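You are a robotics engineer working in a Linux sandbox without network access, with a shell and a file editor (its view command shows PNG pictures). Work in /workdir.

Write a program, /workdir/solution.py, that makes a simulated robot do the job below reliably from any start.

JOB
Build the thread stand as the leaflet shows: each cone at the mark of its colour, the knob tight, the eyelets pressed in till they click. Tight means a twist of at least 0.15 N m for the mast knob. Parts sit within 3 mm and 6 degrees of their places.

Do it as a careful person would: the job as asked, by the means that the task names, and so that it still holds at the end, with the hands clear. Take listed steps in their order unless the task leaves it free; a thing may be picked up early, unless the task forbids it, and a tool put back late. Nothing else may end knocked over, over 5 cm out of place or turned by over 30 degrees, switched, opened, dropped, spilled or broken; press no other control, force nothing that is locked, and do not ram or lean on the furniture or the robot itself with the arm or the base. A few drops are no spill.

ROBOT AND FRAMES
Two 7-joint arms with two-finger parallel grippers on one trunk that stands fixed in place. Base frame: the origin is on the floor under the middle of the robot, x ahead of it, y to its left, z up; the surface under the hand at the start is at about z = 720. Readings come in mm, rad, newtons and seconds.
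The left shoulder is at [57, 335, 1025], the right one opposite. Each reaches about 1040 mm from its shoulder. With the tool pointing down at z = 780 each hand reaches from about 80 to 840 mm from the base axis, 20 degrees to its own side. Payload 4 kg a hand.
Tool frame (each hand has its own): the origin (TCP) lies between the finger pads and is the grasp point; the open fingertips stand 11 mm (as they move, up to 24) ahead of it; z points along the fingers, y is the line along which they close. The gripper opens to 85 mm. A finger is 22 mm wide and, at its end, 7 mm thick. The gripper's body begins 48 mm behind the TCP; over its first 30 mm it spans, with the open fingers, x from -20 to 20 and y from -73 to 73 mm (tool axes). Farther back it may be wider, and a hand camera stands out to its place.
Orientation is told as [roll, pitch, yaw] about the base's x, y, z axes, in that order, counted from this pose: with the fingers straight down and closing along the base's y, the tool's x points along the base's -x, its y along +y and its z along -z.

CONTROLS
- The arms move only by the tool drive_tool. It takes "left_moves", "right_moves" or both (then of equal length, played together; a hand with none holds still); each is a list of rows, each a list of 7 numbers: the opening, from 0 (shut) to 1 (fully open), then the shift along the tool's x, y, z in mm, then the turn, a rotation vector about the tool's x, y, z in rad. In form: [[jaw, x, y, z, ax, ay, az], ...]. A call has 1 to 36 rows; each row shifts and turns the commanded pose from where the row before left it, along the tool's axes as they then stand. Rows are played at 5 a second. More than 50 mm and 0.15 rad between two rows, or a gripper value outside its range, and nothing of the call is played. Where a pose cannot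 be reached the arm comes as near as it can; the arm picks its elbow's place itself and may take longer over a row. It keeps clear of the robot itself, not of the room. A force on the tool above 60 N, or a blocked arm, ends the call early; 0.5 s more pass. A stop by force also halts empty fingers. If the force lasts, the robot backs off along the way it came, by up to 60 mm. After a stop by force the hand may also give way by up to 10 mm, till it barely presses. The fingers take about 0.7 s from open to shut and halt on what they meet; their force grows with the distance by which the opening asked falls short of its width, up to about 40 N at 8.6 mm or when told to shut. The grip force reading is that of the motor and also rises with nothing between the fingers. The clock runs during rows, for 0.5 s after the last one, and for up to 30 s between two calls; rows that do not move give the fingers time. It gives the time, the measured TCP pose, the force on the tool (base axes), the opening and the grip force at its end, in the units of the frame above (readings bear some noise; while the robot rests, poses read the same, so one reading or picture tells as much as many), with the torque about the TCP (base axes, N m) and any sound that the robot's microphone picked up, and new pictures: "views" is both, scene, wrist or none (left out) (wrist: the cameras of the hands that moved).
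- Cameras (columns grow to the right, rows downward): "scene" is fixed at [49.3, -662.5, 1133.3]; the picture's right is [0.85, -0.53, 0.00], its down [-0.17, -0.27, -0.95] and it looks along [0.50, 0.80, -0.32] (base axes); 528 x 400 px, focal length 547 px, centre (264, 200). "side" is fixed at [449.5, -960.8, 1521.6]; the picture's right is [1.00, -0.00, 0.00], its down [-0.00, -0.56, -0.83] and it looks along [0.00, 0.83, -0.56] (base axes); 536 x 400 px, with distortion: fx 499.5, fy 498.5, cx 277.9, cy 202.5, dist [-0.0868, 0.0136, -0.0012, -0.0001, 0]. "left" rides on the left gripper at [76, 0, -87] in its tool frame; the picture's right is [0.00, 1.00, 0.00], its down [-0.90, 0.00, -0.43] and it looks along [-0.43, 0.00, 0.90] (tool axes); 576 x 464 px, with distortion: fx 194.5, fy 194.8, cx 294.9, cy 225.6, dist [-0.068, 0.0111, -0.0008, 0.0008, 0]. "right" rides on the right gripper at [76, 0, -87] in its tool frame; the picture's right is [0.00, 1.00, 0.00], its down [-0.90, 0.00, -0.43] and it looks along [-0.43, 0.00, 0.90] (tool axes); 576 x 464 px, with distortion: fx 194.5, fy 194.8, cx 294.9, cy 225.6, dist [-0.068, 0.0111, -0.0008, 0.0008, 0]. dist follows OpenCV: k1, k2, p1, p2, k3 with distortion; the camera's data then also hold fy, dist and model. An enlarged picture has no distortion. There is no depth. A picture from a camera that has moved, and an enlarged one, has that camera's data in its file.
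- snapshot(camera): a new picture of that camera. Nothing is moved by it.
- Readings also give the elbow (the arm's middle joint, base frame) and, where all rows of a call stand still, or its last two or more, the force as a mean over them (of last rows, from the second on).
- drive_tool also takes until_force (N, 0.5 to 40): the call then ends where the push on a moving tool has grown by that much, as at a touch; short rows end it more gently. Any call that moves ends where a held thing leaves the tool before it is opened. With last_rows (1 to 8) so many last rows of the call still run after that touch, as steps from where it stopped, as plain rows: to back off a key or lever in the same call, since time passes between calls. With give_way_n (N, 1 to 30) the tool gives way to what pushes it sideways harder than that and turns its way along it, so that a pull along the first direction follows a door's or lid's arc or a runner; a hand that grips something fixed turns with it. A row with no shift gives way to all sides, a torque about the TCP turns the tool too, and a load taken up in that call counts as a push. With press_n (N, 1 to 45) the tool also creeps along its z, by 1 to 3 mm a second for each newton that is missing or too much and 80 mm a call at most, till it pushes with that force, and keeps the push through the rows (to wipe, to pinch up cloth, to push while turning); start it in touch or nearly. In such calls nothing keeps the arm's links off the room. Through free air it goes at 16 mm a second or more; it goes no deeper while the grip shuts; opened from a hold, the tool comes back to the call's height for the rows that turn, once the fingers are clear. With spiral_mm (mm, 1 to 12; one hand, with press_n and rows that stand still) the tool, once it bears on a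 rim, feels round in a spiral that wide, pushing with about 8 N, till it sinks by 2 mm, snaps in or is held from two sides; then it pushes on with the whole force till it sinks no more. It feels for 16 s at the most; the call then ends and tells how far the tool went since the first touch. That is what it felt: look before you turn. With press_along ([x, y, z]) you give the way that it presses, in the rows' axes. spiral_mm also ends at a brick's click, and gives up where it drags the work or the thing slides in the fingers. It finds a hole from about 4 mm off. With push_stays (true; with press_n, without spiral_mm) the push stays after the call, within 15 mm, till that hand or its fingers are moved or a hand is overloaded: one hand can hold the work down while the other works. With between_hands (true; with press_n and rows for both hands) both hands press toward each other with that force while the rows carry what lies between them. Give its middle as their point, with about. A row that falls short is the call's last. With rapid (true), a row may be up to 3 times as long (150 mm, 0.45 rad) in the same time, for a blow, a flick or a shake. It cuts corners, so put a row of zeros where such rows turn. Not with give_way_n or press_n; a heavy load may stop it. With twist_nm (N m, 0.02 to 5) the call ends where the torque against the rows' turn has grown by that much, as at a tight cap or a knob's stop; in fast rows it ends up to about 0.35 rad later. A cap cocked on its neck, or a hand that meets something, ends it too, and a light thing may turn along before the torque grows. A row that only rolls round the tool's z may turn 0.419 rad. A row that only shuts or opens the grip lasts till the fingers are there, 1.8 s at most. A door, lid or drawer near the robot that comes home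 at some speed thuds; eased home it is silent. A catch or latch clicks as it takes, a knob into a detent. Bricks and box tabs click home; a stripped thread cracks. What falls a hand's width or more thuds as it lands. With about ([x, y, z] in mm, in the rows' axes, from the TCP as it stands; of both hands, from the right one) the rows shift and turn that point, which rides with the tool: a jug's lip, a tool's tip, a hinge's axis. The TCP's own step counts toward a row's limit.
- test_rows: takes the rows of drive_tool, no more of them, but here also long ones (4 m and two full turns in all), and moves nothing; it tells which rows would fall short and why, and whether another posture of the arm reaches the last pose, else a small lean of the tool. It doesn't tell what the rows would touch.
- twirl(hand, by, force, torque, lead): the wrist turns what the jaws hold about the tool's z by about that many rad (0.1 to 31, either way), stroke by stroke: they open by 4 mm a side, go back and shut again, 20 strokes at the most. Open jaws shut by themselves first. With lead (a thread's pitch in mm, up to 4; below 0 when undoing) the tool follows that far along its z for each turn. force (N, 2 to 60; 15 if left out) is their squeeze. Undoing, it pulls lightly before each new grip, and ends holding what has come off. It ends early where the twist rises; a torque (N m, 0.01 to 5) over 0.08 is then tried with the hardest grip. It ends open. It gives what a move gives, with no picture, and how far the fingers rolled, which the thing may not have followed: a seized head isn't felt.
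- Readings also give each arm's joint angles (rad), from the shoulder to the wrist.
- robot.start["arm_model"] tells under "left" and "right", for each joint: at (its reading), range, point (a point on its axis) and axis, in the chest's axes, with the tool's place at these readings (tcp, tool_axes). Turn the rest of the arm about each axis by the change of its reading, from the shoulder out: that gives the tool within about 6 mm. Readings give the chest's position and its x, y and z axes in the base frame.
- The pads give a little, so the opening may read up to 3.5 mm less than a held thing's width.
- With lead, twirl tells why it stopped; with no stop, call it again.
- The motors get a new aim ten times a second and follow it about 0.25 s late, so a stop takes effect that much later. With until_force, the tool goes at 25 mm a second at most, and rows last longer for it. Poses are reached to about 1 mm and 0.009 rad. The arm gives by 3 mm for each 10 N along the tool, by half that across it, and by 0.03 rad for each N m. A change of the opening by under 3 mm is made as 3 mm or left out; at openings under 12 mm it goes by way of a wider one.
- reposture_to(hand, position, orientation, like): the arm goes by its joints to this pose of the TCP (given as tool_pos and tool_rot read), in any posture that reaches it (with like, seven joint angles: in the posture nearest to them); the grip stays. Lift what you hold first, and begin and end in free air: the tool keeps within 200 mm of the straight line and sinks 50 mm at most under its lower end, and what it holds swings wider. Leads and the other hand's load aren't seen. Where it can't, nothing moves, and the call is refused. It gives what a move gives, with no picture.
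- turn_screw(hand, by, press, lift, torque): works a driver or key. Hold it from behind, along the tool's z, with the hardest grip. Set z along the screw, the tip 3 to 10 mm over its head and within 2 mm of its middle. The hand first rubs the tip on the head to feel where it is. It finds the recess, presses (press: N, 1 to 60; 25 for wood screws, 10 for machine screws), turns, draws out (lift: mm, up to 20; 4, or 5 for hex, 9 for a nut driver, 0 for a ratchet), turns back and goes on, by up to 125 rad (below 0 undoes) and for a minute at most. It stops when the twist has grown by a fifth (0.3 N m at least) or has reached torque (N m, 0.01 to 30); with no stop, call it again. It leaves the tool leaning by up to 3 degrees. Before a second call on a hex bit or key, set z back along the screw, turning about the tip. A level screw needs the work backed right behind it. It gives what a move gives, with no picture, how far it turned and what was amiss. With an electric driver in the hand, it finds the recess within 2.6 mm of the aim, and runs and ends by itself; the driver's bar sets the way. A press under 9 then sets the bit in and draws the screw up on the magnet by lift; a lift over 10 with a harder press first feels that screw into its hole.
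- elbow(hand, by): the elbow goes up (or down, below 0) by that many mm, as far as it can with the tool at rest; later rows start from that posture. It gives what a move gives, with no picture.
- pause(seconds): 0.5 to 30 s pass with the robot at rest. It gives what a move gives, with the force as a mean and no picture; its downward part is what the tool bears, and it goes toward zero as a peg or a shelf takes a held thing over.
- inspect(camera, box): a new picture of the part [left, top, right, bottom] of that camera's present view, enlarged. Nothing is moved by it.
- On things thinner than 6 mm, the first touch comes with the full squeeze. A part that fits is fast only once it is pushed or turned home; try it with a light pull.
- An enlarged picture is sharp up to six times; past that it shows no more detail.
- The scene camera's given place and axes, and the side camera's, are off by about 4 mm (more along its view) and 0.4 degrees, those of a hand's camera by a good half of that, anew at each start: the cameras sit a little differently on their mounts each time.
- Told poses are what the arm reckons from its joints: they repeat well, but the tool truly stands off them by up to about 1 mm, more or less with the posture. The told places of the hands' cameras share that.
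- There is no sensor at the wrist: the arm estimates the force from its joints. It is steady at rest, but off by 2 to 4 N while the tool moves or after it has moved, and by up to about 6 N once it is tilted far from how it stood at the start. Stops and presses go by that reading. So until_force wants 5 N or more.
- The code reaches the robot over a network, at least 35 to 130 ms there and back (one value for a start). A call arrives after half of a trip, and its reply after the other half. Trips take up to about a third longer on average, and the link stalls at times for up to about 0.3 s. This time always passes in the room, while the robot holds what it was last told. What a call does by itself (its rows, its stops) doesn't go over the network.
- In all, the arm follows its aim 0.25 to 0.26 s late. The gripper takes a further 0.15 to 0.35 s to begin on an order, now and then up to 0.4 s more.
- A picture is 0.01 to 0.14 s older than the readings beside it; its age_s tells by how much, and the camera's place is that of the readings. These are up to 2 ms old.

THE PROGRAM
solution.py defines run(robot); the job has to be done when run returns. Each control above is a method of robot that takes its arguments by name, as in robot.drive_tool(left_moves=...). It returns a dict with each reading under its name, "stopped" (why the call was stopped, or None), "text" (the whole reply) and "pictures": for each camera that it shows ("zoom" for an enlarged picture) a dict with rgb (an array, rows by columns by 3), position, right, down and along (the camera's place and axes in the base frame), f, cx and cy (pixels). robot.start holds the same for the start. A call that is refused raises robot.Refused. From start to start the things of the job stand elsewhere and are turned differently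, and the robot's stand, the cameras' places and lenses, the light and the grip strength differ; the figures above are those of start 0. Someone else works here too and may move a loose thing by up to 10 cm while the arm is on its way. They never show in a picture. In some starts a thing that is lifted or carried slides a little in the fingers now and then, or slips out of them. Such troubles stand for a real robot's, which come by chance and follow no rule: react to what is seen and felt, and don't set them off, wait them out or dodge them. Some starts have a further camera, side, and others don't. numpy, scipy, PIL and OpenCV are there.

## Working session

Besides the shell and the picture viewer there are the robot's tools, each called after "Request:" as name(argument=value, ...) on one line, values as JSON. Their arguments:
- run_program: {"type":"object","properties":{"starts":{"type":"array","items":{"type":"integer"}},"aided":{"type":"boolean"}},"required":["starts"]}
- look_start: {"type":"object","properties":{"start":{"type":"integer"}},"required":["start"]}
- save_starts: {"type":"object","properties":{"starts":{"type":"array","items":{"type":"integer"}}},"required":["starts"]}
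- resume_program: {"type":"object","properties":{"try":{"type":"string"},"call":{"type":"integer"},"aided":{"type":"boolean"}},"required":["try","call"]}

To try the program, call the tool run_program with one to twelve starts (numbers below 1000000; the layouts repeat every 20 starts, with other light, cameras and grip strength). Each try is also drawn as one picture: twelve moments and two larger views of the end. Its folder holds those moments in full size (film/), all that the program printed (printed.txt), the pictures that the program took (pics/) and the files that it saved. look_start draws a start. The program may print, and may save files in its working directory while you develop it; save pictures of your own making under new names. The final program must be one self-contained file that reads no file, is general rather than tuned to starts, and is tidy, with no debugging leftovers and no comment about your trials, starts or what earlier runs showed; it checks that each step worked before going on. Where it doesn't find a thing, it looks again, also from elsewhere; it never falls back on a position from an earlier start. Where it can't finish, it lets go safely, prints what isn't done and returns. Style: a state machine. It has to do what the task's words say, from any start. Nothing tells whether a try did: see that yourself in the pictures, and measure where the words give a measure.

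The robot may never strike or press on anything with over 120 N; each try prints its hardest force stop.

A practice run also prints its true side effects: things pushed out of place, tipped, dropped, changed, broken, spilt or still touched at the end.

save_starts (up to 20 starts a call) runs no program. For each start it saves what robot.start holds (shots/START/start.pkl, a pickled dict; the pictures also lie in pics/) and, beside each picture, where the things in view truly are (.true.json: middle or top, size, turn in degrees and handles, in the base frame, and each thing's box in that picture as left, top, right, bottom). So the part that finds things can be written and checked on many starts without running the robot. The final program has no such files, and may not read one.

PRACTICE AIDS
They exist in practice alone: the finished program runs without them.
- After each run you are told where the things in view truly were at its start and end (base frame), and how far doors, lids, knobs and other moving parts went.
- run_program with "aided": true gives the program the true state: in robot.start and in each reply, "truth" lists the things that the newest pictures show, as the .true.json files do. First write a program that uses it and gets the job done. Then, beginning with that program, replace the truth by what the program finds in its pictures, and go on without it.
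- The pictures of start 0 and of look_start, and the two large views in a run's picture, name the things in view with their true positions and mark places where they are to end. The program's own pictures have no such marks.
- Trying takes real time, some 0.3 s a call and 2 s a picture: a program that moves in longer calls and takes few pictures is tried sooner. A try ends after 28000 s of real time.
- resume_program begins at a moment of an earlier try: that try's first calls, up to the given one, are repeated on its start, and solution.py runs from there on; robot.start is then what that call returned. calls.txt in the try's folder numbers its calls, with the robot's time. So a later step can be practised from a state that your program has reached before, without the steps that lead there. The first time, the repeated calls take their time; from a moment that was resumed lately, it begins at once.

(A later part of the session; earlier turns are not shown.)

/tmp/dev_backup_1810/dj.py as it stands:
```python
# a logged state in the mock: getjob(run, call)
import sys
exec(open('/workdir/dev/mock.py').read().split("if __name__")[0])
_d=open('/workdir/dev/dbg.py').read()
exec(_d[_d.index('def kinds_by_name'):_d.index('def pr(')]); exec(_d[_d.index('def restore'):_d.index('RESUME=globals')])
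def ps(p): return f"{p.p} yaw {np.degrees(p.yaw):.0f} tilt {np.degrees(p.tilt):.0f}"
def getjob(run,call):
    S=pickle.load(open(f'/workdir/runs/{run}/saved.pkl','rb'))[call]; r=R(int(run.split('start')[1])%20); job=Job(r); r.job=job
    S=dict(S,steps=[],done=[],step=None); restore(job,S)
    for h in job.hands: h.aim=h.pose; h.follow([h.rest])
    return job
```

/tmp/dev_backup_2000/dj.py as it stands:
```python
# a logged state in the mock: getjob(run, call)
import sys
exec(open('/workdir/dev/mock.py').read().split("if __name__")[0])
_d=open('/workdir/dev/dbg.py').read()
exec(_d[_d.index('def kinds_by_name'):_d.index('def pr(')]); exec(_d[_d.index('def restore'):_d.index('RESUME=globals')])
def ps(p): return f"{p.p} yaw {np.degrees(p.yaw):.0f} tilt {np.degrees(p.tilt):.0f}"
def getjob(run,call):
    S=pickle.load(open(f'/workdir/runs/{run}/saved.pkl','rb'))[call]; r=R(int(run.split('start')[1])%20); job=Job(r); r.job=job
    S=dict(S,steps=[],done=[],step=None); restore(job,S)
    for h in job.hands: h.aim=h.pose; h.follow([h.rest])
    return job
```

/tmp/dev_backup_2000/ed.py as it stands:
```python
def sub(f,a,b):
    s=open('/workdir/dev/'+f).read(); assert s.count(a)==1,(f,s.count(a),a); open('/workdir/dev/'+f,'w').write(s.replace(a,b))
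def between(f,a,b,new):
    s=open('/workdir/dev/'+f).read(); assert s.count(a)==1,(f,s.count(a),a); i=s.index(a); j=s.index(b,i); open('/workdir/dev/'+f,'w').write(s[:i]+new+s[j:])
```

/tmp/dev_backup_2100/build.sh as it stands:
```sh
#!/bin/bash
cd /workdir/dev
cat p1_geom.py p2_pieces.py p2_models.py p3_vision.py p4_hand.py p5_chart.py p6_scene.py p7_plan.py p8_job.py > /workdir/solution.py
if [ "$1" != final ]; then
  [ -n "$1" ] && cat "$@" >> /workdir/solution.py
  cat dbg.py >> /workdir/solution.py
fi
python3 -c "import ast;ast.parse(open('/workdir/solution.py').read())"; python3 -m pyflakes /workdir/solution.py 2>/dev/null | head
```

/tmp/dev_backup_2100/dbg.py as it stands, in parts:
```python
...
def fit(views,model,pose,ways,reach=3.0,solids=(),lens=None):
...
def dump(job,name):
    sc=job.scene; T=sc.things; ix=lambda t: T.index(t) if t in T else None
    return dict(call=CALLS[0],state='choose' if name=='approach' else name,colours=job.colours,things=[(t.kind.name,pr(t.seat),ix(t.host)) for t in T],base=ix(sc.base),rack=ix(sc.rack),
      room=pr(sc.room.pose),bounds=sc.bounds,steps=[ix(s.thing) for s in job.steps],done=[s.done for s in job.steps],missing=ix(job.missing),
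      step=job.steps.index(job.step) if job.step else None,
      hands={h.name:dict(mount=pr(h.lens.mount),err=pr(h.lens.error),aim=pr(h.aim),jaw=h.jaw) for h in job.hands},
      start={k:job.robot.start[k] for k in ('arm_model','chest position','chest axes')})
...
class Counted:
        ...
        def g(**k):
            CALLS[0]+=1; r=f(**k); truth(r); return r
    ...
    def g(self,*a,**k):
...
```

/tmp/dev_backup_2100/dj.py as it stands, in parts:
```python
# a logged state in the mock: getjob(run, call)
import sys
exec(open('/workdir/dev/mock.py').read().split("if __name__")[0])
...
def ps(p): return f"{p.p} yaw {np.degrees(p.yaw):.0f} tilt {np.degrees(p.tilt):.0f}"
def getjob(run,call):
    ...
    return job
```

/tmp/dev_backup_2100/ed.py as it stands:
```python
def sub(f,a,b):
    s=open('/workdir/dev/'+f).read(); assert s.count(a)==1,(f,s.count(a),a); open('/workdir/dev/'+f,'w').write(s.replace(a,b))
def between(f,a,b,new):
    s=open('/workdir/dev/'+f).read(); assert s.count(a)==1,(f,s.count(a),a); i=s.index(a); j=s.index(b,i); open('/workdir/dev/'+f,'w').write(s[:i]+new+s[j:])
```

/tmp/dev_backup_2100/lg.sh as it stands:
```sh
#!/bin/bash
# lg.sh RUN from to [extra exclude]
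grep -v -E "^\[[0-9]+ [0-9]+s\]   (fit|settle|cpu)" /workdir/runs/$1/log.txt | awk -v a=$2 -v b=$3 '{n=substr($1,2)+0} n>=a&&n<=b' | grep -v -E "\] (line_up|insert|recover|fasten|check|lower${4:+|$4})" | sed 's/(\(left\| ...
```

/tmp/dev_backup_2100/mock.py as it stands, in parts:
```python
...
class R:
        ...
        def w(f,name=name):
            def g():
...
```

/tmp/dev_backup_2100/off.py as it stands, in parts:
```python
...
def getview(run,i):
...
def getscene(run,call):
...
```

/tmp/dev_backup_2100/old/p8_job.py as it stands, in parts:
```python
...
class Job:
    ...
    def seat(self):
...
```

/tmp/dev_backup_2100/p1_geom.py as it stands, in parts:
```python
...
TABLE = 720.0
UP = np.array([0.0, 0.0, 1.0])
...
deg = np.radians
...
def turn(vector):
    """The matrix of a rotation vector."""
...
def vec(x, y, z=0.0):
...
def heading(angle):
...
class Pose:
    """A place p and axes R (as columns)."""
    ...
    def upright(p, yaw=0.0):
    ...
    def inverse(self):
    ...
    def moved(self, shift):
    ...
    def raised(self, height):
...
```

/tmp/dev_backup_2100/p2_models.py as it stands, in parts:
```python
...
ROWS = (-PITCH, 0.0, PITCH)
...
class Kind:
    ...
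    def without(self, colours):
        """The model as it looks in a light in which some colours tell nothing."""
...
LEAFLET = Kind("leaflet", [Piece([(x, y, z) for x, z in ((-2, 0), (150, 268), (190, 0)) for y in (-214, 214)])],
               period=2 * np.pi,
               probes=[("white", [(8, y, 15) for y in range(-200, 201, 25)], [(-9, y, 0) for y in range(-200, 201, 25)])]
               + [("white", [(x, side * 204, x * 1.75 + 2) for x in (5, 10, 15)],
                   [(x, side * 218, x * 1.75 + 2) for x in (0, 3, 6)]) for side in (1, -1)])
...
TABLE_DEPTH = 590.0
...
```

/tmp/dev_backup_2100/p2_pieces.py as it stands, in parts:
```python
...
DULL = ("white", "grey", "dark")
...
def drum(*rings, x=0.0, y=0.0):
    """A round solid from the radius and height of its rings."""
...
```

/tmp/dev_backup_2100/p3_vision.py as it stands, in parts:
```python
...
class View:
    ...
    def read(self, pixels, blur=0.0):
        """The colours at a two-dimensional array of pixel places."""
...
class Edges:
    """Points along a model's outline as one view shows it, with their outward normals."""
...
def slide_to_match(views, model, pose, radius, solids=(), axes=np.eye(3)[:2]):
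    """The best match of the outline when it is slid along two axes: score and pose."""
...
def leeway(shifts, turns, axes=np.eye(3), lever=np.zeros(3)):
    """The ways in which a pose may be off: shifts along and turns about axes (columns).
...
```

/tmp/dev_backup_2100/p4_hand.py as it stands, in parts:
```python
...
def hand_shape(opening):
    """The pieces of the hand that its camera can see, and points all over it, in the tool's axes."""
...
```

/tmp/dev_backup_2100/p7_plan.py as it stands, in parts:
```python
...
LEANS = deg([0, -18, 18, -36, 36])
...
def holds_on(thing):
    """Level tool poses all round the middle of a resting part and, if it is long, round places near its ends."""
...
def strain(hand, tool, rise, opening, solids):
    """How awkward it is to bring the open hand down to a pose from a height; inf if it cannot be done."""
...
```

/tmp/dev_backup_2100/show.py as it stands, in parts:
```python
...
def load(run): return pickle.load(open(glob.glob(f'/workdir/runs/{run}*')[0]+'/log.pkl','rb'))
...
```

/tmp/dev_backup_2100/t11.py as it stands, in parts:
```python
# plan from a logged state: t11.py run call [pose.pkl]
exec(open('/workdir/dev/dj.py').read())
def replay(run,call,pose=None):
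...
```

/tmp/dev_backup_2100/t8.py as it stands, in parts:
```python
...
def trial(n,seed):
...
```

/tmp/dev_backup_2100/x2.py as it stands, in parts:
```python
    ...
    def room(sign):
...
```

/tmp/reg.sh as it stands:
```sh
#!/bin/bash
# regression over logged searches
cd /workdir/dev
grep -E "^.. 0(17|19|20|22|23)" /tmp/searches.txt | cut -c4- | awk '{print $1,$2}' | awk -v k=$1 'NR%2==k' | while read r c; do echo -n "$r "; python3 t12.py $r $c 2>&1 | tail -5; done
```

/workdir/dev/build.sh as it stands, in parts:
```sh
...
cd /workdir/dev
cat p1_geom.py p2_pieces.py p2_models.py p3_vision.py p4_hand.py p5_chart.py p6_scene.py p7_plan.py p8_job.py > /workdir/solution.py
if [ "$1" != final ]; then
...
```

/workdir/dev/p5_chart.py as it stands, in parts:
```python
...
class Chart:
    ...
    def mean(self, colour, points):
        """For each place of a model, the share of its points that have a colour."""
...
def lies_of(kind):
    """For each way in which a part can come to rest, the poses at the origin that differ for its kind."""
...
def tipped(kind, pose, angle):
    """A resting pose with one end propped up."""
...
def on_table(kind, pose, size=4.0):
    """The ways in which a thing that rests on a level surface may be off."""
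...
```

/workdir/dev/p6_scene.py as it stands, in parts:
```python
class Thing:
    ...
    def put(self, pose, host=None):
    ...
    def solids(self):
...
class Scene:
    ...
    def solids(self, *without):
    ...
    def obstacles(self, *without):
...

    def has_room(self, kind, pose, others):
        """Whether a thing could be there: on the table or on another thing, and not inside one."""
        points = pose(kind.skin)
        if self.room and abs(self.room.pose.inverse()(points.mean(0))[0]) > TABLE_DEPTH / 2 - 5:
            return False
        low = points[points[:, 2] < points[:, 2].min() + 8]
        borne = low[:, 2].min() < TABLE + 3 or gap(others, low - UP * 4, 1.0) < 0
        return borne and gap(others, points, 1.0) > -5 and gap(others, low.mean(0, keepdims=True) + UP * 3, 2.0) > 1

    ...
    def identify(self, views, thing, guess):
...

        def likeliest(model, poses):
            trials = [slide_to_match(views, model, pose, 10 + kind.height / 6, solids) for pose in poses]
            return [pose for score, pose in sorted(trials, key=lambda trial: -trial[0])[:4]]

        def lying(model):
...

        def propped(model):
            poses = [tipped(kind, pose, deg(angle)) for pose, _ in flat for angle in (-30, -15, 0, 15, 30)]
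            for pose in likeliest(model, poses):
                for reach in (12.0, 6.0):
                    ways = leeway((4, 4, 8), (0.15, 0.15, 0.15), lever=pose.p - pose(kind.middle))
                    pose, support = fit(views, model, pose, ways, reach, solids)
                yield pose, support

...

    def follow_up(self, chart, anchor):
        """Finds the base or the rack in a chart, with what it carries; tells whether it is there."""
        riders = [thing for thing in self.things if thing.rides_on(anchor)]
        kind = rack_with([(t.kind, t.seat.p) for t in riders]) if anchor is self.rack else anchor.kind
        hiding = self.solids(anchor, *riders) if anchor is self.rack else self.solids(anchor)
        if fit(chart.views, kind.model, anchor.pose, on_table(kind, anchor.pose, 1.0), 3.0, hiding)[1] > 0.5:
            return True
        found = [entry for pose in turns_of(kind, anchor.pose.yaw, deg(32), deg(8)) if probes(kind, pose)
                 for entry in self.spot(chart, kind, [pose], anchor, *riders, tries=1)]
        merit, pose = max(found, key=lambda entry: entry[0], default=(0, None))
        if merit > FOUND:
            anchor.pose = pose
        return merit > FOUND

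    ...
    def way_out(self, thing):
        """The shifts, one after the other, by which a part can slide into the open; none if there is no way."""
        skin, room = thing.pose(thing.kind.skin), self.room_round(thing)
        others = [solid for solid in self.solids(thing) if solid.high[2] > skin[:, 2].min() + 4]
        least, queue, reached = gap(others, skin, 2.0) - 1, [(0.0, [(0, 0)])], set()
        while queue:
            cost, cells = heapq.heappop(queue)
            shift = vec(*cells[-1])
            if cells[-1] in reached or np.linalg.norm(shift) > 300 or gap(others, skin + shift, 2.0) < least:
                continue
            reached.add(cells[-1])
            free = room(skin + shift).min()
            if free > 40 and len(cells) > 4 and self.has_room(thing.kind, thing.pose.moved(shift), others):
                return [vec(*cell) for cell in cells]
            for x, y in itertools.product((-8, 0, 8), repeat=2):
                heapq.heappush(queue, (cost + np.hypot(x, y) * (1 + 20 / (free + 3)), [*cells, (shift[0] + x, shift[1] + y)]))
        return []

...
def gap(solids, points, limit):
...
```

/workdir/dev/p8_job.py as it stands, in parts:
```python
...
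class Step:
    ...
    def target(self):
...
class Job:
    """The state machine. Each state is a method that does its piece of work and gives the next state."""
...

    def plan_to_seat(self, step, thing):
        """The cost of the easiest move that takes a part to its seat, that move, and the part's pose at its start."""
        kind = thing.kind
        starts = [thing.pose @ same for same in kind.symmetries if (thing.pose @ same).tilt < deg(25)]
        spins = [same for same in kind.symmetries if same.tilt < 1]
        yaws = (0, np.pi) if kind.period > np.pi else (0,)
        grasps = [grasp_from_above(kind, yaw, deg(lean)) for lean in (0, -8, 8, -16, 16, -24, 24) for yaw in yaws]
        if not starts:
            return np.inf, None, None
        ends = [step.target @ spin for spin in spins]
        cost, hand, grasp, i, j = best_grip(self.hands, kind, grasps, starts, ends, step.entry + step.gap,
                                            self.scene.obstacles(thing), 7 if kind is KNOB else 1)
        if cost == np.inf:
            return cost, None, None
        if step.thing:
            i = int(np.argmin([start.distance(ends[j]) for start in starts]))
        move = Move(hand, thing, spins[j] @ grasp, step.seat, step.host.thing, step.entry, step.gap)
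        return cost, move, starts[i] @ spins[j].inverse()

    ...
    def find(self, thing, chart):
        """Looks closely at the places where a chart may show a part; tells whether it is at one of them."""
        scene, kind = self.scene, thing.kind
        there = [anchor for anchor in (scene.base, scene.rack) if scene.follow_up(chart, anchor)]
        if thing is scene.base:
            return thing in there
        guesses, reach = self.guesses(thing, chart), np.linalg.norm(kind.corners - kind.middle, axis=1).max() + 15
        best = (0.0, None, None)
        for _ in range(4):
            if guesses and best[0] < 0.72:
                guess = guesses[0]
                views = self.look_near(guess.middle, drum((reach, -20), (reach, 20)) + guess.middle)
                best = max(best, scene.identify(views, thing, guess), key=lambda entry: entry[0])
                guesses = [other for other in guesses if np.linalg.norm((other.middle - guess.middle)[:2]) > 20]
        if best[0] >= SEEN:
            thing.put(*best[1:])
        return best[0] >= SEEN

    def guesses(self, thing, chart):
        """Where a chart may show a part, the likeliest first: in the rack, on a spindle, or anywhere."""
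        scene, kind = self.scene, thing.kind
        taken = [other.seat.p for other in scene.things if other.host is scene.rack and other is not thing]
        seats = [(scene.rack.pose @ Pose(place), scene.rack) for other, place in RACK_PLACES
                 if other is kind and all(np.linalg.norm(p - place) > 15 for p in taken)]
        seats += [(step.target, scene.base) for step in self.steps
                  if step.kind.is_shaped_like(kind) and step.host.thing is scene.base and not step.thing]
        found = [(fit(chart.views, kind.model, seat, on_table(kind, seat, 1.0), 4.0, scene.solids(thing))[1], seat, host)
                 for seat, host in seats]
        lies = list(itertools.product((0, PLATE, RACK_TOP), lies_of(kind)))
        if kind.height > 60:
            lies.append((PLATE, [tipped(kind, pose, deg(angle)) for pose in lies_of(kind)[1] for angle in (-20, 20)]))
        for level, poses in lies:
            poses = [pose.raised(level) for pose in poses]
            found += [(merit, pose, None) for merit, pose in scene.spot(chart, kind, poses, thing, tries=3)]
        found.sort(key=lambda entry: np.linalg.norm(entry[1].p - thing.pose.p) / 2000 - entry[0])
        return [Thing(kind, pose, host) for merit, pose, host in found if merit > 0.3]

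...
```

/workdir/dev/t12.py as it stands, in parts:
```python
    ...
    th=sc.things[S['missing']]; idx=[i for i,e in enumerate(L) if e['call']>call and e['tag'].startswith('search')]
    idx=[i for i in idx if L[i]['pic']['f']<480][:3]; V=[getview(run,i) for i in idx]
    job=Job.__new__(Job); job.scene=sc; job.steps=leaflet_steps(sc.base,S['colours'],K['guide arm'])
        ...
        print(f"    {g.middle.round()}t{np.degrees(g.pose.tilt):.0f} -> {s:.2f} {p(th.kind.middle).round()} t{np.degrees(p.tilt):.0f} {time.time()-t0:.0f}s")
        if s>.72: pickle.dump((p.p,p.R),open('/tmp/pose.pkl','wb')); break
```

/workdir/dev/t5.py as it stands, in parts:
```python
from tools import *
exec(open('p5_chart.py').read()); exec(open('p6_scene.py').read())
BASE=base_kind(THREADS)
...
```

```bash
cd /workdir/dev; python3 - <<'E'
from ed import *
between('p6_scene.py','''        def propped(model):''','''    def follow_up(''','''        def aslant(poses):
            for pose in likeliest(kind.model, poses):
                for reach in (12.0, 6.0):
                    ways = leeway((4, 4, 8), (0.15, 0.15, 0.15), lever=pose.p - pose(kind.middle))
                    pose, support = fit(views, kind.model, pose, ways, reach, solids)
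                yield pose, support

        def attempts():
            yield flat, 0.0
            yield aslant([tipped(kind, pose, deg(angle)) for pose, _ in flat for angle in (-30, -15, 0, 15, 30)]), 0.08
            yield aslant([Pose(spindle + UP * height, turn(heading(deg(way)) * deg(tilt))) for spindle in spindles
                          for height in (55, 78) for tilt in (15, 32) for way in range(0, 360, 30)]), 0.08
            yield lying(kind.without(DULL)), 0.12

        def hangs(pose):
            return pose.tilt < 1 and any(np.linalg.norm((pose.p - spindle)[:2]) < 12 for spindle in spindles)

        flat, found = lying(kind.model), [(0.0, guess.pose, None)]
        for fits, doubt in attempts():
            for pose, support in fits:
                if guess.host and pose.tilt < 0.1 and np.linalg.norm(pose.p - guess.pose.p) < 4:
                    found.append((support - doubt + 0.08, pose, guess.host))
                elif hangs(pose) or self.has_room(kind, pose, solids):
                    found.append((support - doubt, pose, None))
            if max(entry[0] for entry in found) >= 0.7:
                break
        return max(found, key=lambda entry: entry[0] + 0.05 * (entry[1].tilt < 0.1))

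''')
sub('p6_scene.py','''
        def likeliest(model, poses):''','''        spindles = [spindle for spindle in self.base.pose([(0, y, 0) for y in ROWS])
                    if not kind.period and np.linalg.norm((spindle - place)[:2]) < 70]

        def likeliest(model, poses):''')
sub('p8_job.py','''        found.sort(key=lambda entry: np.linalg''','''        # Right under where it was last known, it may lie in a way that the chart does not show.
        found.append((0.5, thing.pose, None))
        found.sort(key=lambda entry: np.linalg''')
E
sed -i "s/idx=\[i for i in idx if L\[i\]\['pic'\]\['f'\]<480\]\[:3\]/idx=[i for i in idx if not (L[i]['fits'] and len(L[i]['fits'])<5)][:3]/" t12.py
for a in "024_start601 540" "024_start627 72" "024_start674 373" "024_start648 466"; do python3 t12.py $a; cp /tmp/pose.pkl /tmp/pose_${a:9:3}.pkl; done; grep -h "\] search" ../runs/024_start6{27,74,48}/log.txt | head -30 | tr '\n' ' '
```

```text
540 threaded mast [107, 108, 109] threaded mast [631.0, -101.0, 805.0] tilt 2 yaw -78.0 [734.0
    [631. -82. 791.]t0 -> 0.00 [631. -82. 791.] t0 4s
    [ 655. -136.  758.]t90 -> 0.49 [ 685. -148.  750.] t95 6s
    [ 613. -183.  740.]t90 -> 0.55 [ 575. -209.  726.] t90 5s
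    [549. -20. 763.]t70 -> 0.40 [540. -21. 739.] t93 14s
72 pad [18, 19, 20] rubber pad [473.0, -23.0, 802.0] tilt 24 yaw -167.0 [783.0, 
    [472. -22. 724.]t0 -> 0.87 [472. -24. 802.] t22 3s
373 red cone [72, 73, 74] red thread cone [518.0, 90.0, 820.0] tilt 31 yaw -122.0 [755
    [493.  48. 774.]t0 -> 0.71 [518.  90. 821.] t31 12s
466 coupler [92, 93, 94] mast coupler [525.0, -14.0, 745.0] tilt 90 yaw -90.0 [734.0,
    [529. -10. 752.]t0 -> 0.74 [526. -14. 746.] t90 3s
[72 144s] search:pad  [145 255s] search:pad  [229 388s] search:pad  [313 525s] search:pad  [377 636s] search:pad  [459 767s] search:pad  [541 900s] search:pad  [625 1041s] search:pad  [187 313s] search:cone holder  [210 358s] search:cone holder  [259 438s] search:cone holder  [373 626s] search:red cone  [436 729s] search:red cone  [508 858s] search:red cone  [580 986s] search:red cone  [652 1107s] search:red cone  [724 1238s] search:red cone  [787 1350s] search:red cone  [859 1470s] search:red cone  [215 375s] search:cone holder  [276 476s] search:yellow cone  [400 670s] search:lower mast  [466 779s] search:coupler  [491 830s] search:coupler  [516 875s] search:coupler  [541 920s] search:coupler  [566 966s] search:coupler  [591 1011s] search:coupler  [616 1056s] search:coupler  [641 1099s] search:coupler  
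```

```bash
cd /workdir/dev; python3 - <<'E'
from ed import *
sub('p8_job.py','found.append((0.5, thing.pose, None))','found.append((0.45, thing.pose, None))')
sub('p8_job.py','drum((reach, -20), (reach, 20))','drum((reach, -20), (reach, 60))')
E
cat > /tmp/n3.py <<'E'
exec(open('/workdir/dev/off.py').read())
run='024_start601'; sc,S,K=getscene(run,540); th=sc.things[S['missing']]; V=[getview(run,i) for i in (107,108,109)]; kind=th.kind; solids=sc.solids(th)
p=Pose.upright((631,-101,734),deg(12))
print(slide_to_match(V,kind.model,p,3,solids)[0], [round(Edges(v,kind.model,p,solids).share,2) for v in V])
q,s=fit(V,kind.model,p,on_table(kind,p),6,solids); print(q.p,s,sc.has_room(kind,q,solids))
q,s=fit(V,kind.model,p,leeway((4,4,8),(.15,.15,.15),lever=-kind.middle),6,solids); print(q.p,np.degrees(q.tilt),s,sc.has_room(kind,q,solids)); pickle.dump((q.p,q.R),open('/tmp/pose_601.pkl','wb'))
T=[]
for level in (720,734):
  for poses in lies_of(kind):
    for pose in poses:
        pose=pose.moved(vec(*((631,-82,0)-pose(kind.middle))[:2],level)); s,r=slide_to_match(V,kind.model,pose,33,solids); T.append((round(s,2),r.p.round(),round(np.degrees(r.tilt)),sc.has_room(kind,r,solids)))
for t in sorted(T,key=lambda t:-t[0])[:12]: print(t)
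E
python3 /tmp/n3.py; for a in "024_start601 540 /tmp/pose_601.pkl" "024_start627 72 /tmp/pose_627.pkl" "024_start674 373 /tmp/pose_674.pkl" "024_start648 466 /tmp/pose_648.pkl"; do ./build.sh final; echo $a; python3 t11.py $a 2>&1 | tail -5; done
```

```text
0.7869003870605396 [np.float64(1.0), np.float64(1.0), np.float64(0.09)]
[ 630.33 -100.1   734.  ] 0.39215303171480836 True
[ 630.99 -104.75  734.31] 1.926895740493565 0.535274651488412 True
(0.81, array([604., -32., 726.]), 90, np.False_)
(0.79, array([ 604., -123.,  726.]), 90, np.False_)
(0.78, array([ 650., -174.,  726.]), 90, np.False_)
(0.73, array([650.,  -1., 726.]), 90, np.False_)
(0.72, array([ 598., -116.,  726.]), 90, np.False_)
(0.72, array([ 603., -136.,  726.]), 90, np.False_)
(0.71, array([725., -65., 726.]), 90, np.False_)
(0.69, array([730., -81., 726.]), 90, np.False_)
(0.68, array([589., -49., 726.]), 90, np.False_)
(0.67, array([ 589., -120.,  726.]), 90, np.False_)
(0.66, array([734., -86., 726.]), 90, np.False_)
(0.66, array([ 594., -111.,  726.]), 90, np.False_)
024_start601 540 /tmp/pose_601.pkl
threaded mast right span 14 [ 630.5 -102.4  858.9] yaw -90 tilt 180 -> [ 630.5 -102.4  858.9] yaw -90 tilt 180 T2
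threaded mast right span 12 [ 527.  -369.4  821.1] yaw 102 tilt 178 -> [631.7 -81.3 958.8] yaw 89 tilt 180 T0
024_start627 72 /tmp/pose_627.pkl
pad left span 54 [470.  -25.8 824. ] yaw 61 tilt 178 -> [476.  -17.5 759.8] yaw 59 tilt 156 T0
pad left span 54 [257.9 175.7 745.1] yaw 75 tilt 164 -> [471.4  52.8 759.1] yaw 44 tilt 164 T0
024_start674 373 /tmp/pose_674.pkl
red cone right span 44 [457.3 -46.3 867.2] yaw -60 tilt 158 -> [486.3  14.  817.6] yaw -48 tilt 180 T0
blue cone left span 44 [461.5 225.1 795. ] yaw 60 tilt 180 -> [490.8  91.9 817.6] yaw 42 tilt 180 T0
024_start648 466 /tmp/pose_648.pkl
TROUBLE the coupler cannot be reached
```

```bash
cd /workdir/dev; sed -i 's/if s>.72: pickle/if s>.7: pickle/' t12.py; python3 t12.py 024_start674 373; python3 t11.py 024_start674 373 /tmp/pose.pkl; cat > /tmp/n4.py <<'E'
exec(open('/workdir/dev/dj.py').read())
job=getjob('024_start648',466); S=pickle.load(open('/workdir/runs/024_start648/saved.pkl','rb'))[466]; sc=job.scene
th=sc.things[S['missing']]; th.put(Pose(*pickle.load(open('/tmp/pose_648.pkl','rb'))))
print(ps(th.pose),th.middle); way=sc.way_out(th); print([w[:2].tolist() for w in way])
skin,solids=th.pose(th.kind.skin),sc.obstacles(th)
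print('base',sc.base.pose.p,'leaflet',[t.pose.p for t in sc.things if t.kind is LEAFLET])
R=[]
for level in holds_on(th):
  for lean in LEANS:
   for side in deg([0,-15,15,-30,30]):
    top=skin[np.linalg.norm((skin-level.p)[:,:2],axis=1)<14,2].max()
    tool=level.raised(top-level.p[2]+11*abs(np.sin(lean)))@Pose(R=turn((side,0,0))@turn((0,lean,0)))@Pose((0,0,-24))
    pts=tool(hand_shape(0)[1]); g=[min([14]+[s.gap(np.maximum(pts+w,(-np.inf,-np.inf,s.low[2]+1)),14) for s in solids]) for w in way[:1]+way[2:3]+way[5:6]]
    R.append((round(min(g[:2]),1),np.round(g,1),level.p.round(),round(np.degrees(level.yaw)),round(np.degrees(lean)),round(np.degrees(side)),[round(strain(h,tool,40,0,solids)) if strain(h,tool,40,0,solids)<1e9 else None for h in job.hands]))
for r in sorted(R,key=lambda r:-r[0])[:12]: print(r)
print('no side'); 
for r in sorted([r for r in R if r[5]==0],key=lambda r:-r[0])[:6]: print(r)
E
python3 /tmp/n4.py
```

```text
373 red cone [72, 73, 74] red thread cone [518.0, 90.0, 820.0] tilt 31 yaw -122.0 [755
    [493.  48. 774.]t0 -> 0.71 [518.  90. 821.] t31 12s
blue cone left span 44 [461.5 225.1 795. ] yaw 30 tilt 180 -> [490.8  91.9 817.6] yaw -3 tilt 180 T0
red cone left span 44 [526.2  88.8 838.6] yaw 174 tilt 164 -> [267.3 137.2 793.6] yaw -0 tilt 165 T0
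red cone left span 44 [264.8 137.2 795. ] yaw 30 tilt 180 -> [486.3  14.  817.6] yaw 42 tilt 180 T0
[557.3 -10.6 745.5] yaw 7 tilt 90 [525.5 -14.3 745.5]
[]
base [495.2  22.4 720. ] leaflet [array([598.1,  19.4, 720. ])]Traceback (most recent call last):
  File "/tmp/n4.py", line 14, in <module>
    R.append((round(min(g[:2]),1),np.round(g,1),level.p.round(),round(np.degrees(level.yaw)),round(np.degrees(lean)),round(np.degrees(side)),[round(strain(h,tool,40,0,solids)) if strain(h,tool,40,0,solids)<1e9 else None for h in job.hands]))
                    ~~~^^^^^^^
ValueError: min() iterable argument is empty
```

```bash
cd /workdir/dev; python3 - <<'E'
from ed import *
sub('p6_scene.py','''    def has_room(self, kind, pose, others):
        """Whether a thing could be there: on the table or on another thing, and not inside one."""
        points = pose(kind.skin)
        if self.room and abs(self.room.pose.inverse()(points.mean(0))[0]) > TABLE_DEPTH / 2 - 5:
            return False
''','''    def is_over_table(self, place, margin):
        return not self.room or abs(self.room.pose.inverse()(place)[0]) < TABLE_DEPTH / 2 - margin

    def has_room(self, kind, pose, others):
        """Whether a thing could be there: on the table or on another thing, and not inside one."""
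        points = pose(kind.skin)
        if not self.is_over_table(points.mean(0), 5):
            return False
''')
sub('p6_scene.py','self.has_room(thing.kind, thing.pose.moved(shift), others):','self.is_over_table(thing.middle + shift, 40):')
sub('p6_scene.py','''            return [pose for score, pose in sorted(trials, key=lambda trial: -trial[0])[:4]]
''','''            trials.sort(key=lambda trial: -trial[0] - 0.15 * self.has_room(kind, trial[1], solids))
            return [pose for score, pose in trials[:4]]
''')
sub('p8_job.py','''        if not starts:
            return np.inf, None, None
        ends = [step.target @ spin for spin in spins]
''','''        if not starts or self.is_blocked(step, thing):
            return np.inf, None, None
        ends = [step.target @ spin for spin in spins]
''')
sub('p8_job.py','''    def plan_to_seat(self''','''    def is_blocked(self, step, thing):
        """Whether another loose part is in the way to a seat."""
        solids = self.scene.solids(thing, self.scene.base, *(other.thing for other in self.steps))
        return any(gap(solids, step.target.raised(height)(step.kind.skin), 2.0) < 2 for height in (0, step.entry))

    def plan_to_seat(self''')
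E
./build.sh final; python3 t11.py 024_start674 373 /tmp/pose.pkl;  python3 /tmp/n4.py
```

```text
red cone left span 44 [526.2  88.8 838.6] yaw 174 tilt 164 -> [267.3  57.2 793.6] yaw -0 tilt 165 T0
red cone left span 44 [264.8  57.2 795. ] yaw 30 tilt 180 -> [486.3  14.  817.6] yaw 42 tilt 180 T0
[557.3 -10.6 745.5] yaw 7 tilt 90 [525.5 -14.3 745.5]
[[0.0, 0.0], [8.0, 0.0], [16.0, -8.0], [24.0, -16.0], [24.0, -24.0], [24.0, -32.0], [24.0, -40.0], [24.0, -48.0], [24.0, -56.0], [24.0, -64.0], [24.0, -72.0], [24.0, -80.0], [24.0, -88.0], [24.0, -96.0], [24.0, -104.0], [24.0, -112.0], [16.0, -120.0], [16.0, -128.0], [16.0, -136.0], [16.0, -144.0], [16.0, -152.0], [16.0, -160.0], [16.0, -168.0], [16.0, -176.0], [16.0, -184.0], [16.0, -192.0], [16.0, -200.0], [16.0, -208.0], [8.0, -216.0], [8.0, -224.0]]
base [495.2  22.4 720. ] leaflet [array([598.1,  19.4, 720. ])]
(np.float64(12.2), array([12.2, 13.5,  6.6]), array([526., -14., 746.]), 0, 18, -30, [None, 94])
(np.float64(9.7), array([ 9.7, 14. , 14. ]), array([526., -14., 746.]), 30, 0, -30, [None, None])
(np.float64(8.8), array([ 8.8, 14. ,  7.5]), array([526., -14., 746.]), 45, 0, -30, [None, None])
(np.float64(7.3), array([ 7.3, 10.9,  4. ]), array([543., -12., 746.]), -45, 36, -30, [None, 125])
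(np.float64(7.0), array([ 7. , 12.5,  6.2]), array([543., -12., 746.]), -15, 18, -30, [None, 111])
(np.float64(6.4), array([6.4, 9.7, 2.7]), array([526., -14., 746.]), -45, 36, 0, [None, 113])
(np.float64(6.4), array([ 6.4, 12.7, 14. ]), array([543., -12., 746.]), 45, -18, -30, [None, None])
(np.float64(6.4), array([ 6.4, 12.3,  5.4]), array([543., -12., 746.]), -135, 18, 30, [None, 111])
(np.float64(6.3), array([ 6.3, 11.3,  4.3]), array([543., -12., 746.]), 90, -18, -15, [124, 101])
(np.float64(6.3), array([ 6.3, 11.3,  4.3]), array([543., -12., 746.]), -90, 18, 15, [124, 101])
(np.float64(5.8), array([ 5.8, 11.4,  4.4]), array([543., -12., 746.]), 30, 0, -30, [None, None])
(np.float64(5.7), array([5.7, 7.7, 0.7]), array([543., -12., 746.]), 90, -36, -15, [None, 134])
no side
(np.float64(6.4), array([6.4, 9.7, 2.7]), array([526., -14., 746.]), -45, 36, 0, [None, 113])
(np.float64(5.7), array([ 5.9,  5.7, -1.2]), array([543., -12., 746.]), -60, 36, 0, [None, 110])
(np.float64(4.3), array([ 4.3, 11.5, 14. ]), array([543., -12., 746.]), -45, 18, 0, [None, 142])
(np.float64(1.9), array([ 1.9, 11. , 14. ]), array([543., -12., 746.]), -60, 18, 0, [238, 219])
(np.float64(1.2), array([ 1.2, 11. ,  7.1]), array([543., -12., 746.]), 120, -18, 0, [228, 228])
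(np.float64(-0.6), array([-0.6, 11.3,  4.4]), array([543., -12., 746.]), -30, 18, 0, [None, None])
```

```bash
cd /workdir/dev; python3 - <<'E'
from ed import *
sub('p8_job.py','''        solids = self.scene.solids(thing, self.scene.base, *(other.thing for other in self.steps))
''','''        placed = [thing, *(other.thing for other in self.steps)]
        solids = [solid for t in self.scene.things if t.kind.width and t not in placed for solid in t.solids()]
''')
E
./build.sh final; python3 t11.py 024_start648 466 /tmp/pose_648.pkl; (/tmp/reg.sh 0 > /tmp/reg0c.txt & /tmp/reg.sh 1 > /tmp/reg1c.txt; wait); python3 /tmp/regsum.py a c
```

```text
coupler right span 0 [554.3 -23.1 783.2] yaw -45 tilt 162 -> [ 562.3 -247.1  783.2] yaw -45 tilt 162 T90
coupler right span 23 [ 512.9 -240.7  761. ] yaw -173 tilt 150 -> [ 359.6 -303.7  772.8] yaw 180 tilt 120 T0
coupler right span 23 [ 344.1 -303.7  778. ] yaw -90 tilt 180 -> [548.8  16.9 881.5] yaw -6 tilt 180 T0
Counter({'OK  #0': 79, 'bad #0': 34, 'none': 6, 'low #0': 4, 'low #3': 3, 'OK  #1': 2, 'OK  #2': 1, 'bad #3': 1, 'low #2': 1})
Counter({'OK  #0': 79, 'bad #0': 33, 'low #0': 7, 'OK  #1': 3, 'bad #3': 2, 'low #1': 2, 'bad #2': 2, 'low #3': 2, 'bad #1': 1})
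('017_start114', 226, 'cone holder') [304. -57. 735.] ['none', 'low #0 0.00']
('017_start21', 152, 'lower mast') [ 481. -358.  726.] ['OK  #0 0.70', 'bad #2 0.71']
('017_start21', 335, 'knob') [ 759. -254.  727.] ['low #0 0.27', 'OK  #1 0.64']
('017_start21', 577, 'threaded mast') [ 604. -305.  746.] ['OK  #1 0.80', 'OK  #0 0.79']
('017_start68', 241, 'yellow cone') [537. 185. 750.] ['none', 'low #0 0.00']
('017_start68', 362, 'cone holder') [269. -51. 735.] ['bad #0 0.75', 'bad #1 0.75']
('020_start114', 879, 'cone holder') [ 627. -383.  735.] ['OK  #0 1.00', 'OK  #1 1.00']
('020_start21', 315, 'knob') [ 348. -383.  733.] ['none', 'low #0 0.00']
('022_start427', 100, 'pad') [402. 101. 737.] ['low #3 0.49', 'low #0 0.48']
('022_start449', 203, 'pad') [357.  90. 731.] ['low #0 0.54', 'bad #2 0.90']
('022_start449', 598, 'coupler') [632. -37. 731.] ['OK  #0 0.73', 'OK  #1 0.73']
('023_start535', 80, 'pad') [645.  27. 738.] ['none', 'low #0 0.00']
('023_start535', 514, 'lower mast') [692.  53. 763.] ['low #3 0.35', 'OK  #0 0.76']
('023_start556', 574, 'knob') [609. -53. 734.] ['none', 'low #0 0.00']
('023_start578', 597, 'coupler') [426. -20. 752.] ['OK  #1 0.72', 'OK  #0 0.70']
```

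```bash
cd /workdir/dev; python3 t12.py 022_start449 203; python3 - <<'E'
from ed import *
sub('p6_scene.py','''            return pose.tilt < 1 and any(np.linalg.norm((pose.p - spindle)[:2]) < 12 for spindle in spindles)
''','''            return pose.p[2] > TABLE + 40 and any(np.linalg.norm((pose.p - spindle)[:2]) < 12 for spindle in spindles)
''')
E
python3 t12.py 022_start449 203; python3 t12.py 024_start627 72; python3 t12.py 024_start674 373
```

```text
203 pad [43, 44, 45] rubber pad [357.0, 90.0, 731.0] tilt 14 yaw -109.0 [718.0, 7
    [355.  90. 724.]t0 -> 0.54 [356.  89. 732.] t12 2s
    [403. 102. 724.]t0 -> 0.19 [394. 122. 728.] t44 2s
    [528. -12. 756.]t0 -> 0.90 [539. -18. 738.] t0 1s
203 pad [43, 44, 45] rubber pad [357.0, 90.0, 731.0] tilt 14 yaw -109.0 [718.0, 7
    [355.  90. 724.]t0 -> 0.54 [356.  89. 732.] t12 2s
    [403. 102. 724.]t0 -> 0.19 [394. 122. 728.] t44 2s
    [528. -12. 756.]t0 -> 0.49 [534. -15. 747.] t0 4s
72 pad [18, 19, 20] rubber pad [473.0, -23.0, 802.0] tilt 24 yaw -167.0 [783.0, 
    [472. -22. 724.]t0 -> 0.87 [472. -24. 802.] t22 3s
373 red cone [72, 73, 74] red thread cone [518.0, 90.0, 820.0] tilt 31 yaw -122.0 [755
    [493.  48. 774.]t0 -> 0.71 [518.  90. 821.] t31 12s
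```

```bash
cd /workdir/dev; cat res.py build.sh; sed -n 66,76p ../runs/024_start627/calls.txt | cut -c1-150
```

```text
# usage: res.py run call  -> writes r.py
import sys,pickle,glob,numpy as np
S=pickle.load(open(glob.glob(f'/workdir/runs/{sys.argv[1]}')[0]+'/saved.pkl','rb'))
if len(sys.argv)<3: print({k:(v['state'],sum(i is not None for i in v['steps'])) for k,v in S.items()}); sys.exit()
def plain(o):
    if isinstance(o,dict): return {k:plain(v) for k,v in o.items()}
    if isinstance(o,(list,tuple,np.ndarray)): return [plain(v) for v in o]
    return o.item() if isinstance(o,np.generic) else o
open('/workdir/dev/r.py','w').write('\nRESUME='+repr(plain(S[int(sys.argv[2])]))+'\n')
#!/bin/bash
cd /workdir/dev
cat p1_geom.py p2_pieces.py p2_models.py p3_vision.py p4_hand.py p5_chart.py p6_scene.py p7_plan.py p8_job.py > /workdir/solution.py
if [ "$1" != final ]; then
  [ -n "$1" ] && cat "$@" >> /workdir/solution.py
  cat dbg.py >> /workdir/solution.py
fi
python3 -c "import ast;ast.parse(open('/workdir/solution.py').read())"; python3 -m pyflakes /workdir/solution.py 2>/dev/null | head
66 130.6 s drive_tool
67 132.2 s pause
68 133.4 s drive_tool
69 134.8 s drive_tool
70 136.4 s drive_tool
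71 141.8 s drive_tool
72 143.9 s reposture_to
73 149.5 s drive_tool
74 150.6 s pause
75 150.7 s inspect
76 154.3 s drive_tool
```

```bash
cd /workdir/dev; cat > x9.py <<'E'

# stop once the troubled part is in place
_choose=Job.choose; FIRST=[]
def _c(self):
    FIRST.append(sum(s.done for s in self.steps))
    if FIRST[-1]>FIRST[0]: return self.finish
    return _choose(self)
Job.choose=_c
E
python3 res.py 024_start627 72; ./build.sh r.py x9.py
```

```text
(no output)
```

Request:
resume_program(try="024_start627", call=72, aided=true)

```text
start 627: the program ran to its end; ended at 225 s after 52 calls; force stops 0; side effects: none; picture: runs/025_start627/film.png
truly, at the start (base frame, mm): thread stand base middle [486.0, 56.0, 762.0], turned -91.0 degrees; rubber pad middle [259.0, 181.0, 724.0], turned 22.0 degrees; cone holder middle [604.0, -238.0, 740.0], turned -153.0 degrees; blue thread cone middle [454.0, 309.0, 774.0], turned -106.0 degrees; rubber pad middle [353.0, 280.0, 724.0], turned -84.0 degrees; cone holder middle [266.0, -116.0, 740.0], turned -18.0 degrees; red thread cone middle [434.0, 231.0, 774.0], turned -84.0 degrees; rubber pad middle [249.0, 311.0, 724.0], turned -44.0 degrees; cone holder middle [317.0, -266.0, 740.0], turned -1.0 degrees; yellow thread cone middle [543.0, 267.0, 774.0], turned -96.0 degrees; lower mast middle [468.0, -125.0, 787.0], turned -96.0 degrees; mast coupler middle [235.0, 17.0, 752.0], turned -38.0 degrees; threaded mast middle [514.0, -130.0, 798.0], turned -96.0 degrees; guide arm middle [358.0, 68.0, 730.0], turned -87.0 degrees; mast knob middle [576.0, -294.0, 727.0], turned 12.0 degrees; thread eyelet middle [357.0, -113.0, 752.0], turned -96.0 degrees
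truly, at the end (base frame, mm): thread stand base middle [486.0, 56.0, 762.0], turned -91.0 degrees; rubber pad middle [259.0, 181.0, 724.0], turned 22.0 degrees; cone holder middle [604.0, -238.0, 740.0], turned -153.0 degrees; blue thread cone middle [454.0, 309.0, 774.0], turned -106.0 degrees; rubber pad middle [474.0, -21.0, 738.0], turned -171.0 degrees; cone holder middle [266.0, -116.0, 740.0], turned -18.0 degrees; red thread cone middle [434.0, 231.0, 774.0], turned -84.0 degrees; rubber pad middle [249.0, 311.0, 724.0], turned -44.0 degrees; cone holder middle [317.0, -266.0, 740.0], turned -1.0 degrees; yellow thread cone middle [543.0, 267.0, 774.0], turned -96.0 degrees; lower mast middle [468.0, -125.0, 787.0], turned -96.0 degrees; mast coupler middle [235.0, 17.0, 752.0], turned -38.0 degrees; threaded mast middle [514.0, -130.0, 798.0], turned -96.0 degrees; guide arm middle [358.0, 68.0, 730.0], turned -87.0 degrees; mast knob middle [576.0, -294.0, 727.0], turned 12.0 degrees; thread eyelet middle [357.0, -113.0, 752.0], turned -96.0 degrees
Not finished, because None. Not in place: pad, pad, cone holder, cone holder, cone holder, yellow cone, red cone, blue cone, lower mast, coupler, threaded mast, guide arm, knob, eyelet, eyelet, eyelet.
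176s real [] 0
```

```bash
cd /workdir/dev; ./lg.sh 025_start627 0 200 | cut -c1-150; python3 res.py 024_start674 373; ./build.sh r.py x9.py
```

```text
74 wake 
74 choose:pad 
74 search:pad 
86 spot pad ['0.38@[445. 122. 761.]t90', '0.28@[451. -21. 761.]t90', '0.21@[486. -30. 761.]t90']
95 choose:pad 
95 approach:pad left [469.76 -25.85 824.37] yaw 67.8 tilt 177.2 -> [475.98 -17.49 759.85] yaw 59.1 tilt 156.0
101 grip:pad 
108 TRUE rubber pad [472, -22, 886] tilt 23 yaw -166.0 [867, 905]
108 carry:pad w 50.8 F [ 0. 0.3 -2.8] hold [-5.51 -0. 26.18]
109 TRUE rubber pad [473, -22, 822] tilt 2 yaw -171.0 [817, 828]
113 TRUE rubber pad [473, -21, 812] tilt 2 yaw -171.0 [807, 818]
117 TRUE rubber pad [473, -21, 742] tilt 2 yaw -171.0 [736, 748]
118 let_go:pad w 50.8 F [ 0.6 0.1 -1.1] hold [-6.26 0.29 27.86] inseat [0.19 0.52 2.22] yaw 0.0 tilt 0.1
119 TRUE rubber pad [474, -21, 738] tilt 0 yaw -171.0 [734, 743]
122 choose:pad local [ 0.16 -77.71 14. ] yaw -0.0 tilt 0.0
122 finish:pad 
124 report:pad 
```

Request:
resume_program(try="024_start674", call=373, aided=true)

```text
start 674: the program ran to its end; ended at 772 s after 80 calls; force stops 0; side effects: none; picture: runs/026_start674/film.png
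truly, at the start (base frame, mm): thread stand base middle [498.0, 14.0, 762.0], turned -93.0 degrees; rubber pad middle [380.0, 272.0, 724.0], turned 10.0 degrees; cone holder middle [256.0, -94.0, 740.0], turned 34.0 degrees; blue thread cone middle [461.0, 225.0, 774.0], turned -90.0 degrees; rubber pad middle [263.0, -6.0, 724.0], turned 50.0 degrees; cone holder middle [292.0, -255.0, 740.0], turned 64.0 degrees; red thread cone middle [541.0, 279.0, 774.0], turned -100.0 degrees; rubber pad middle [268.0, 124.0, 724.0], turned 49.0 degrees; cone holder middle [573.0, -286.0, 740.0], turned -13.0 degrees; yellow thread cone middle [551.0, 202.0, 774.0], turned -85.0 degrees; lower mast middle [470.0, -201.0, 787.0], turned -88.0 degrees; mast coupler middle [424.0, -321.0, 752.0], turned 1.0 degrees; threaded mast middle [516.0, -199.0, 798.0], turned -88.0 degrees; guide arm middle [361.0, -36.0, 730.0], turned -91.0 degrees; mast knob middle [469.0, -300.0, 727.0], turned 23.0 degrees; thread eyelet middle [358.0, -205.0, 752.0], turned -88.0 degrees
truly, at the end (base frame, mm): thread stand base middle [498.0, 14.0, 762.0], turned -93.0 degrees; rubber pad middle [491.0, 92.0, 738.0], turned -38.0 degrees; cone holder middle [482.0, -64.0, 763.0], turned 46.0 degrees; blue thread cone middle [461.0, 225.0, 774.0], turned -90.0 degrees; rubber pad middle [486.0, 14.0, 738.0], turned 46.0 degrees; cone holder middle [491.0, 92.0, 763.0], turned 117.0 degrees; red thread cone middle [486.0, 15.0, 797.0], turned 73.0 degrees; rubber pad middle [481.0, -63.0, 738.0], turned 45.0 degrees; cone holder middle [487.0, 14.0, 763.0], turned 65.0 degrees; yellow thread cone middle [482.0, -63.0, 797.0], turned -148.0 degrees; lower mast middle [470.0, -201.0, 787.0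], turned -88.0 degrees; mast coupler middle [424.0, -321.0, 752.0], turned 1.0 degrees; threaded mast middle [516.0, -199.0, 798.0], turned -88.0 degrees; guide arm middle [361.0, -36.0, 730.0], turned -91.0 degrees; mast knob middle [469.0, -300.0, 727.0], turned 23.0 degrees; thread eyelet middle [358.0, -205.0, 752.0], turned -88.0 degrees
Not finished, because None. Not in place: blue cone, lower mast, coupler, threaded mast, guide arm, knob, eyelet, eyelet, eyelet.
759s real [] 0
```

```bash
cd /workdir/dev; ./lg.sh 026_start674 0 600 | cut -c1-140 | grep -v spot; python3 res.py 024_start648 466; ./build.sh r.py x9.py
```

```text
375 wake 
375 choose:red cone 
375 search:red cone 
396 choose:red cone 
396 approach:red cone left [526.42 88.91 837.86] yaw 174.5 tilt 163.9 -> [267.31 57.19 793.55] yaw -0.0 tilt 165.0
401 grip:red cone 
408 TRUE red thread cone [518, 91, 904] tilt 31 yaw -121.0 [839, 969]
408 carry:red cone w 44.1 F [-1.3 2.5 -1.5] hold [-16.79 0. 72.23]
409 TRUE red thread cone [265, 58, 857] tilt 0 yaw 61.0 [803, 912]
410 TRUE red thread cone [265, 58, 789] tilt 0 yaw 61.0 [735, 843]
413 TRUE red thread cone [264, 59, 777] tilt 0 yaw 61.0 [723, 831]
415 TRUE red thread cone [264, 58, 774] tilt 0 yaw 61.0 [720, 828]
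415 STOP stopped in row 4 i F [1.1, 0.7, 2.6] at [266.3, 58.4, 794.2]
415 let_go:red cone w 44.1 F [1.1 0.7 2.6] hold [-17.03 -0.37 71.8 ] inseat [0.19 0.23 0.23] yaw 0.3 tilt 0.2
421 choose:red cone local [264.96 57.42 720. ] yaw -0.0 tilt 0.0
421 approach:red cone left [264.96 57.42 795. ] yaw 30.0 tilt 180.0 -> [486.34 14. 817.6 ] yaw 41.7 tilt 180.0
426 grip:red cone 
433 carry:red cone w 44.1 F [-0.1 0.4 -2. ] hold [ 0.12 0. 75.04]
434 TRUE red thread cone [487, 14, 873] tilt 0 yaw 73.0 [819, 927]
438 TRUE red thread cone [486, 14, 861] tilt 0 yaw 73.0 [807, 915]
446 TRUE red thread cone [486, 15, 797] tilt 0 yaw 73.0 [743, 851]
446 STOP stopped in row 32 F [-0.8, 2.3, 1.1] at [485.5, 14.6, 818.1]
447 let_go:red cone w 44.1 F [-0.8 2.4 1.2] hold [ 0.12 -0.35 74.86] inseat [-0.39 0.08 0.89] yaw 0.0 tilt 0.1
451 choose:red cone local [ 0.06 0.07 22.6 ] yaw 0.0 tilt 0.2
451 finish:red cone 
453 report:red cone 
```

Request:
resume_program(try="024_start648", call=466, aided=true)

```text
start 648: the program ran to its end; ended at 1157 s after 189 calls; force stops 0; side effects: none; picture: runs/027_start648/film.png
truly, at the start (base frame, mm): thread stand base middle [506.0, 22.0, 762.0], turned -96.0 degrees; rubber pad middle [251.0, 100.0, 724.0], turned -174.0 degrees; cone holder middle [261.0, -316.0, 740.0], turned -111.0 degrees; blue thread cone middle [446.0, 224.0, 774.0], turned -112.0 degrees; rubber pad middle [368.0, 290.0, 724.0], turned 180.0 degrees; cone holder middle [434.0, -274.0, 740.0], turned 107.0 degrees; red thread cone middle [537.0, 272.0, 774.0], turned -100.0 degrees; rubber pad middle [292.0, 212.0, 724.0], turned -71.0 degrees; cone holder middle [273.0, -47.0, 740.0], turned 3.0 degrees; yellow thread cone middle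 [532.0, 197.0, 774.0], turned -90.0 degrees; lower mast middle [416.0, -166.0, 787.0], turned -87.0 degrees; mast coupler middle [327.0, -275.0, 752.0], turned -17.0 degrees; threaded mast middle [462.0, -164.0, 798.0], turned -87.0 degrees; guide arm middle [367.0, 48.0, 730.0], turned -81.0 degrees; mast knob middle [557.0, -302.0, 727.0], turned 20.0 degrees; thread eyelet middle [305.0, -173.0, 752.0], turned -87.0 degrees
truly, at the end (base frame, mm): thread stand base middle [506.0, 22.0, 762.0], turned -96.0 degrees; rubber pad middle [487.0, -54.0, 738.0], turned -164.0 degrees; cone holder middle [502.0, 101.0, 763.0], turned -6.0 degrees; blue thread cone middle [501.0, 102.0, 797.0], turned -119.0 degrees; rubber pad middle [494.0, 24.0, 738.0], turned 129.0 degrees; cone holder middle [494.0, 23.0, 763.0], turned 178.0 degrees; red thread cone middle [493.0, 24.0, 797.0], turned -105.0 degrees; rubber pad middle [503.0, 101.0, 738.0], turned -77.0 degrees; cone holder middle [487.0, -54.0, 763.0], turned 28.0 degrees; yellow thread cone middle [486.0, -54.0, 797.0], turned 159.0 degrees; lower mast middle [548.0, 18.0, 794.0], turned 84.0 degrees; mast coupler middle [548.0, 18.0, 856.0], turned -96.0 degrees; threaded mast middle [462.0, -164.0, 798.0], turned -87.0 degrees; guide arm middle [367.0, 48.0, 730.0], turned -81.0 degrees; mast knob middle [557.0, -302.0, 727.0], turned 20.0 degrees; thread eyelet middle [305.0, -173.0, 752.0], turned -87.0 degrees
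Not finished, because None. Not in place: threaded mast, guide arm, knob, eyelet, eyelet, eyelet.
1114s real ['577:carry:coupler:the part left the fingers'] 1
```

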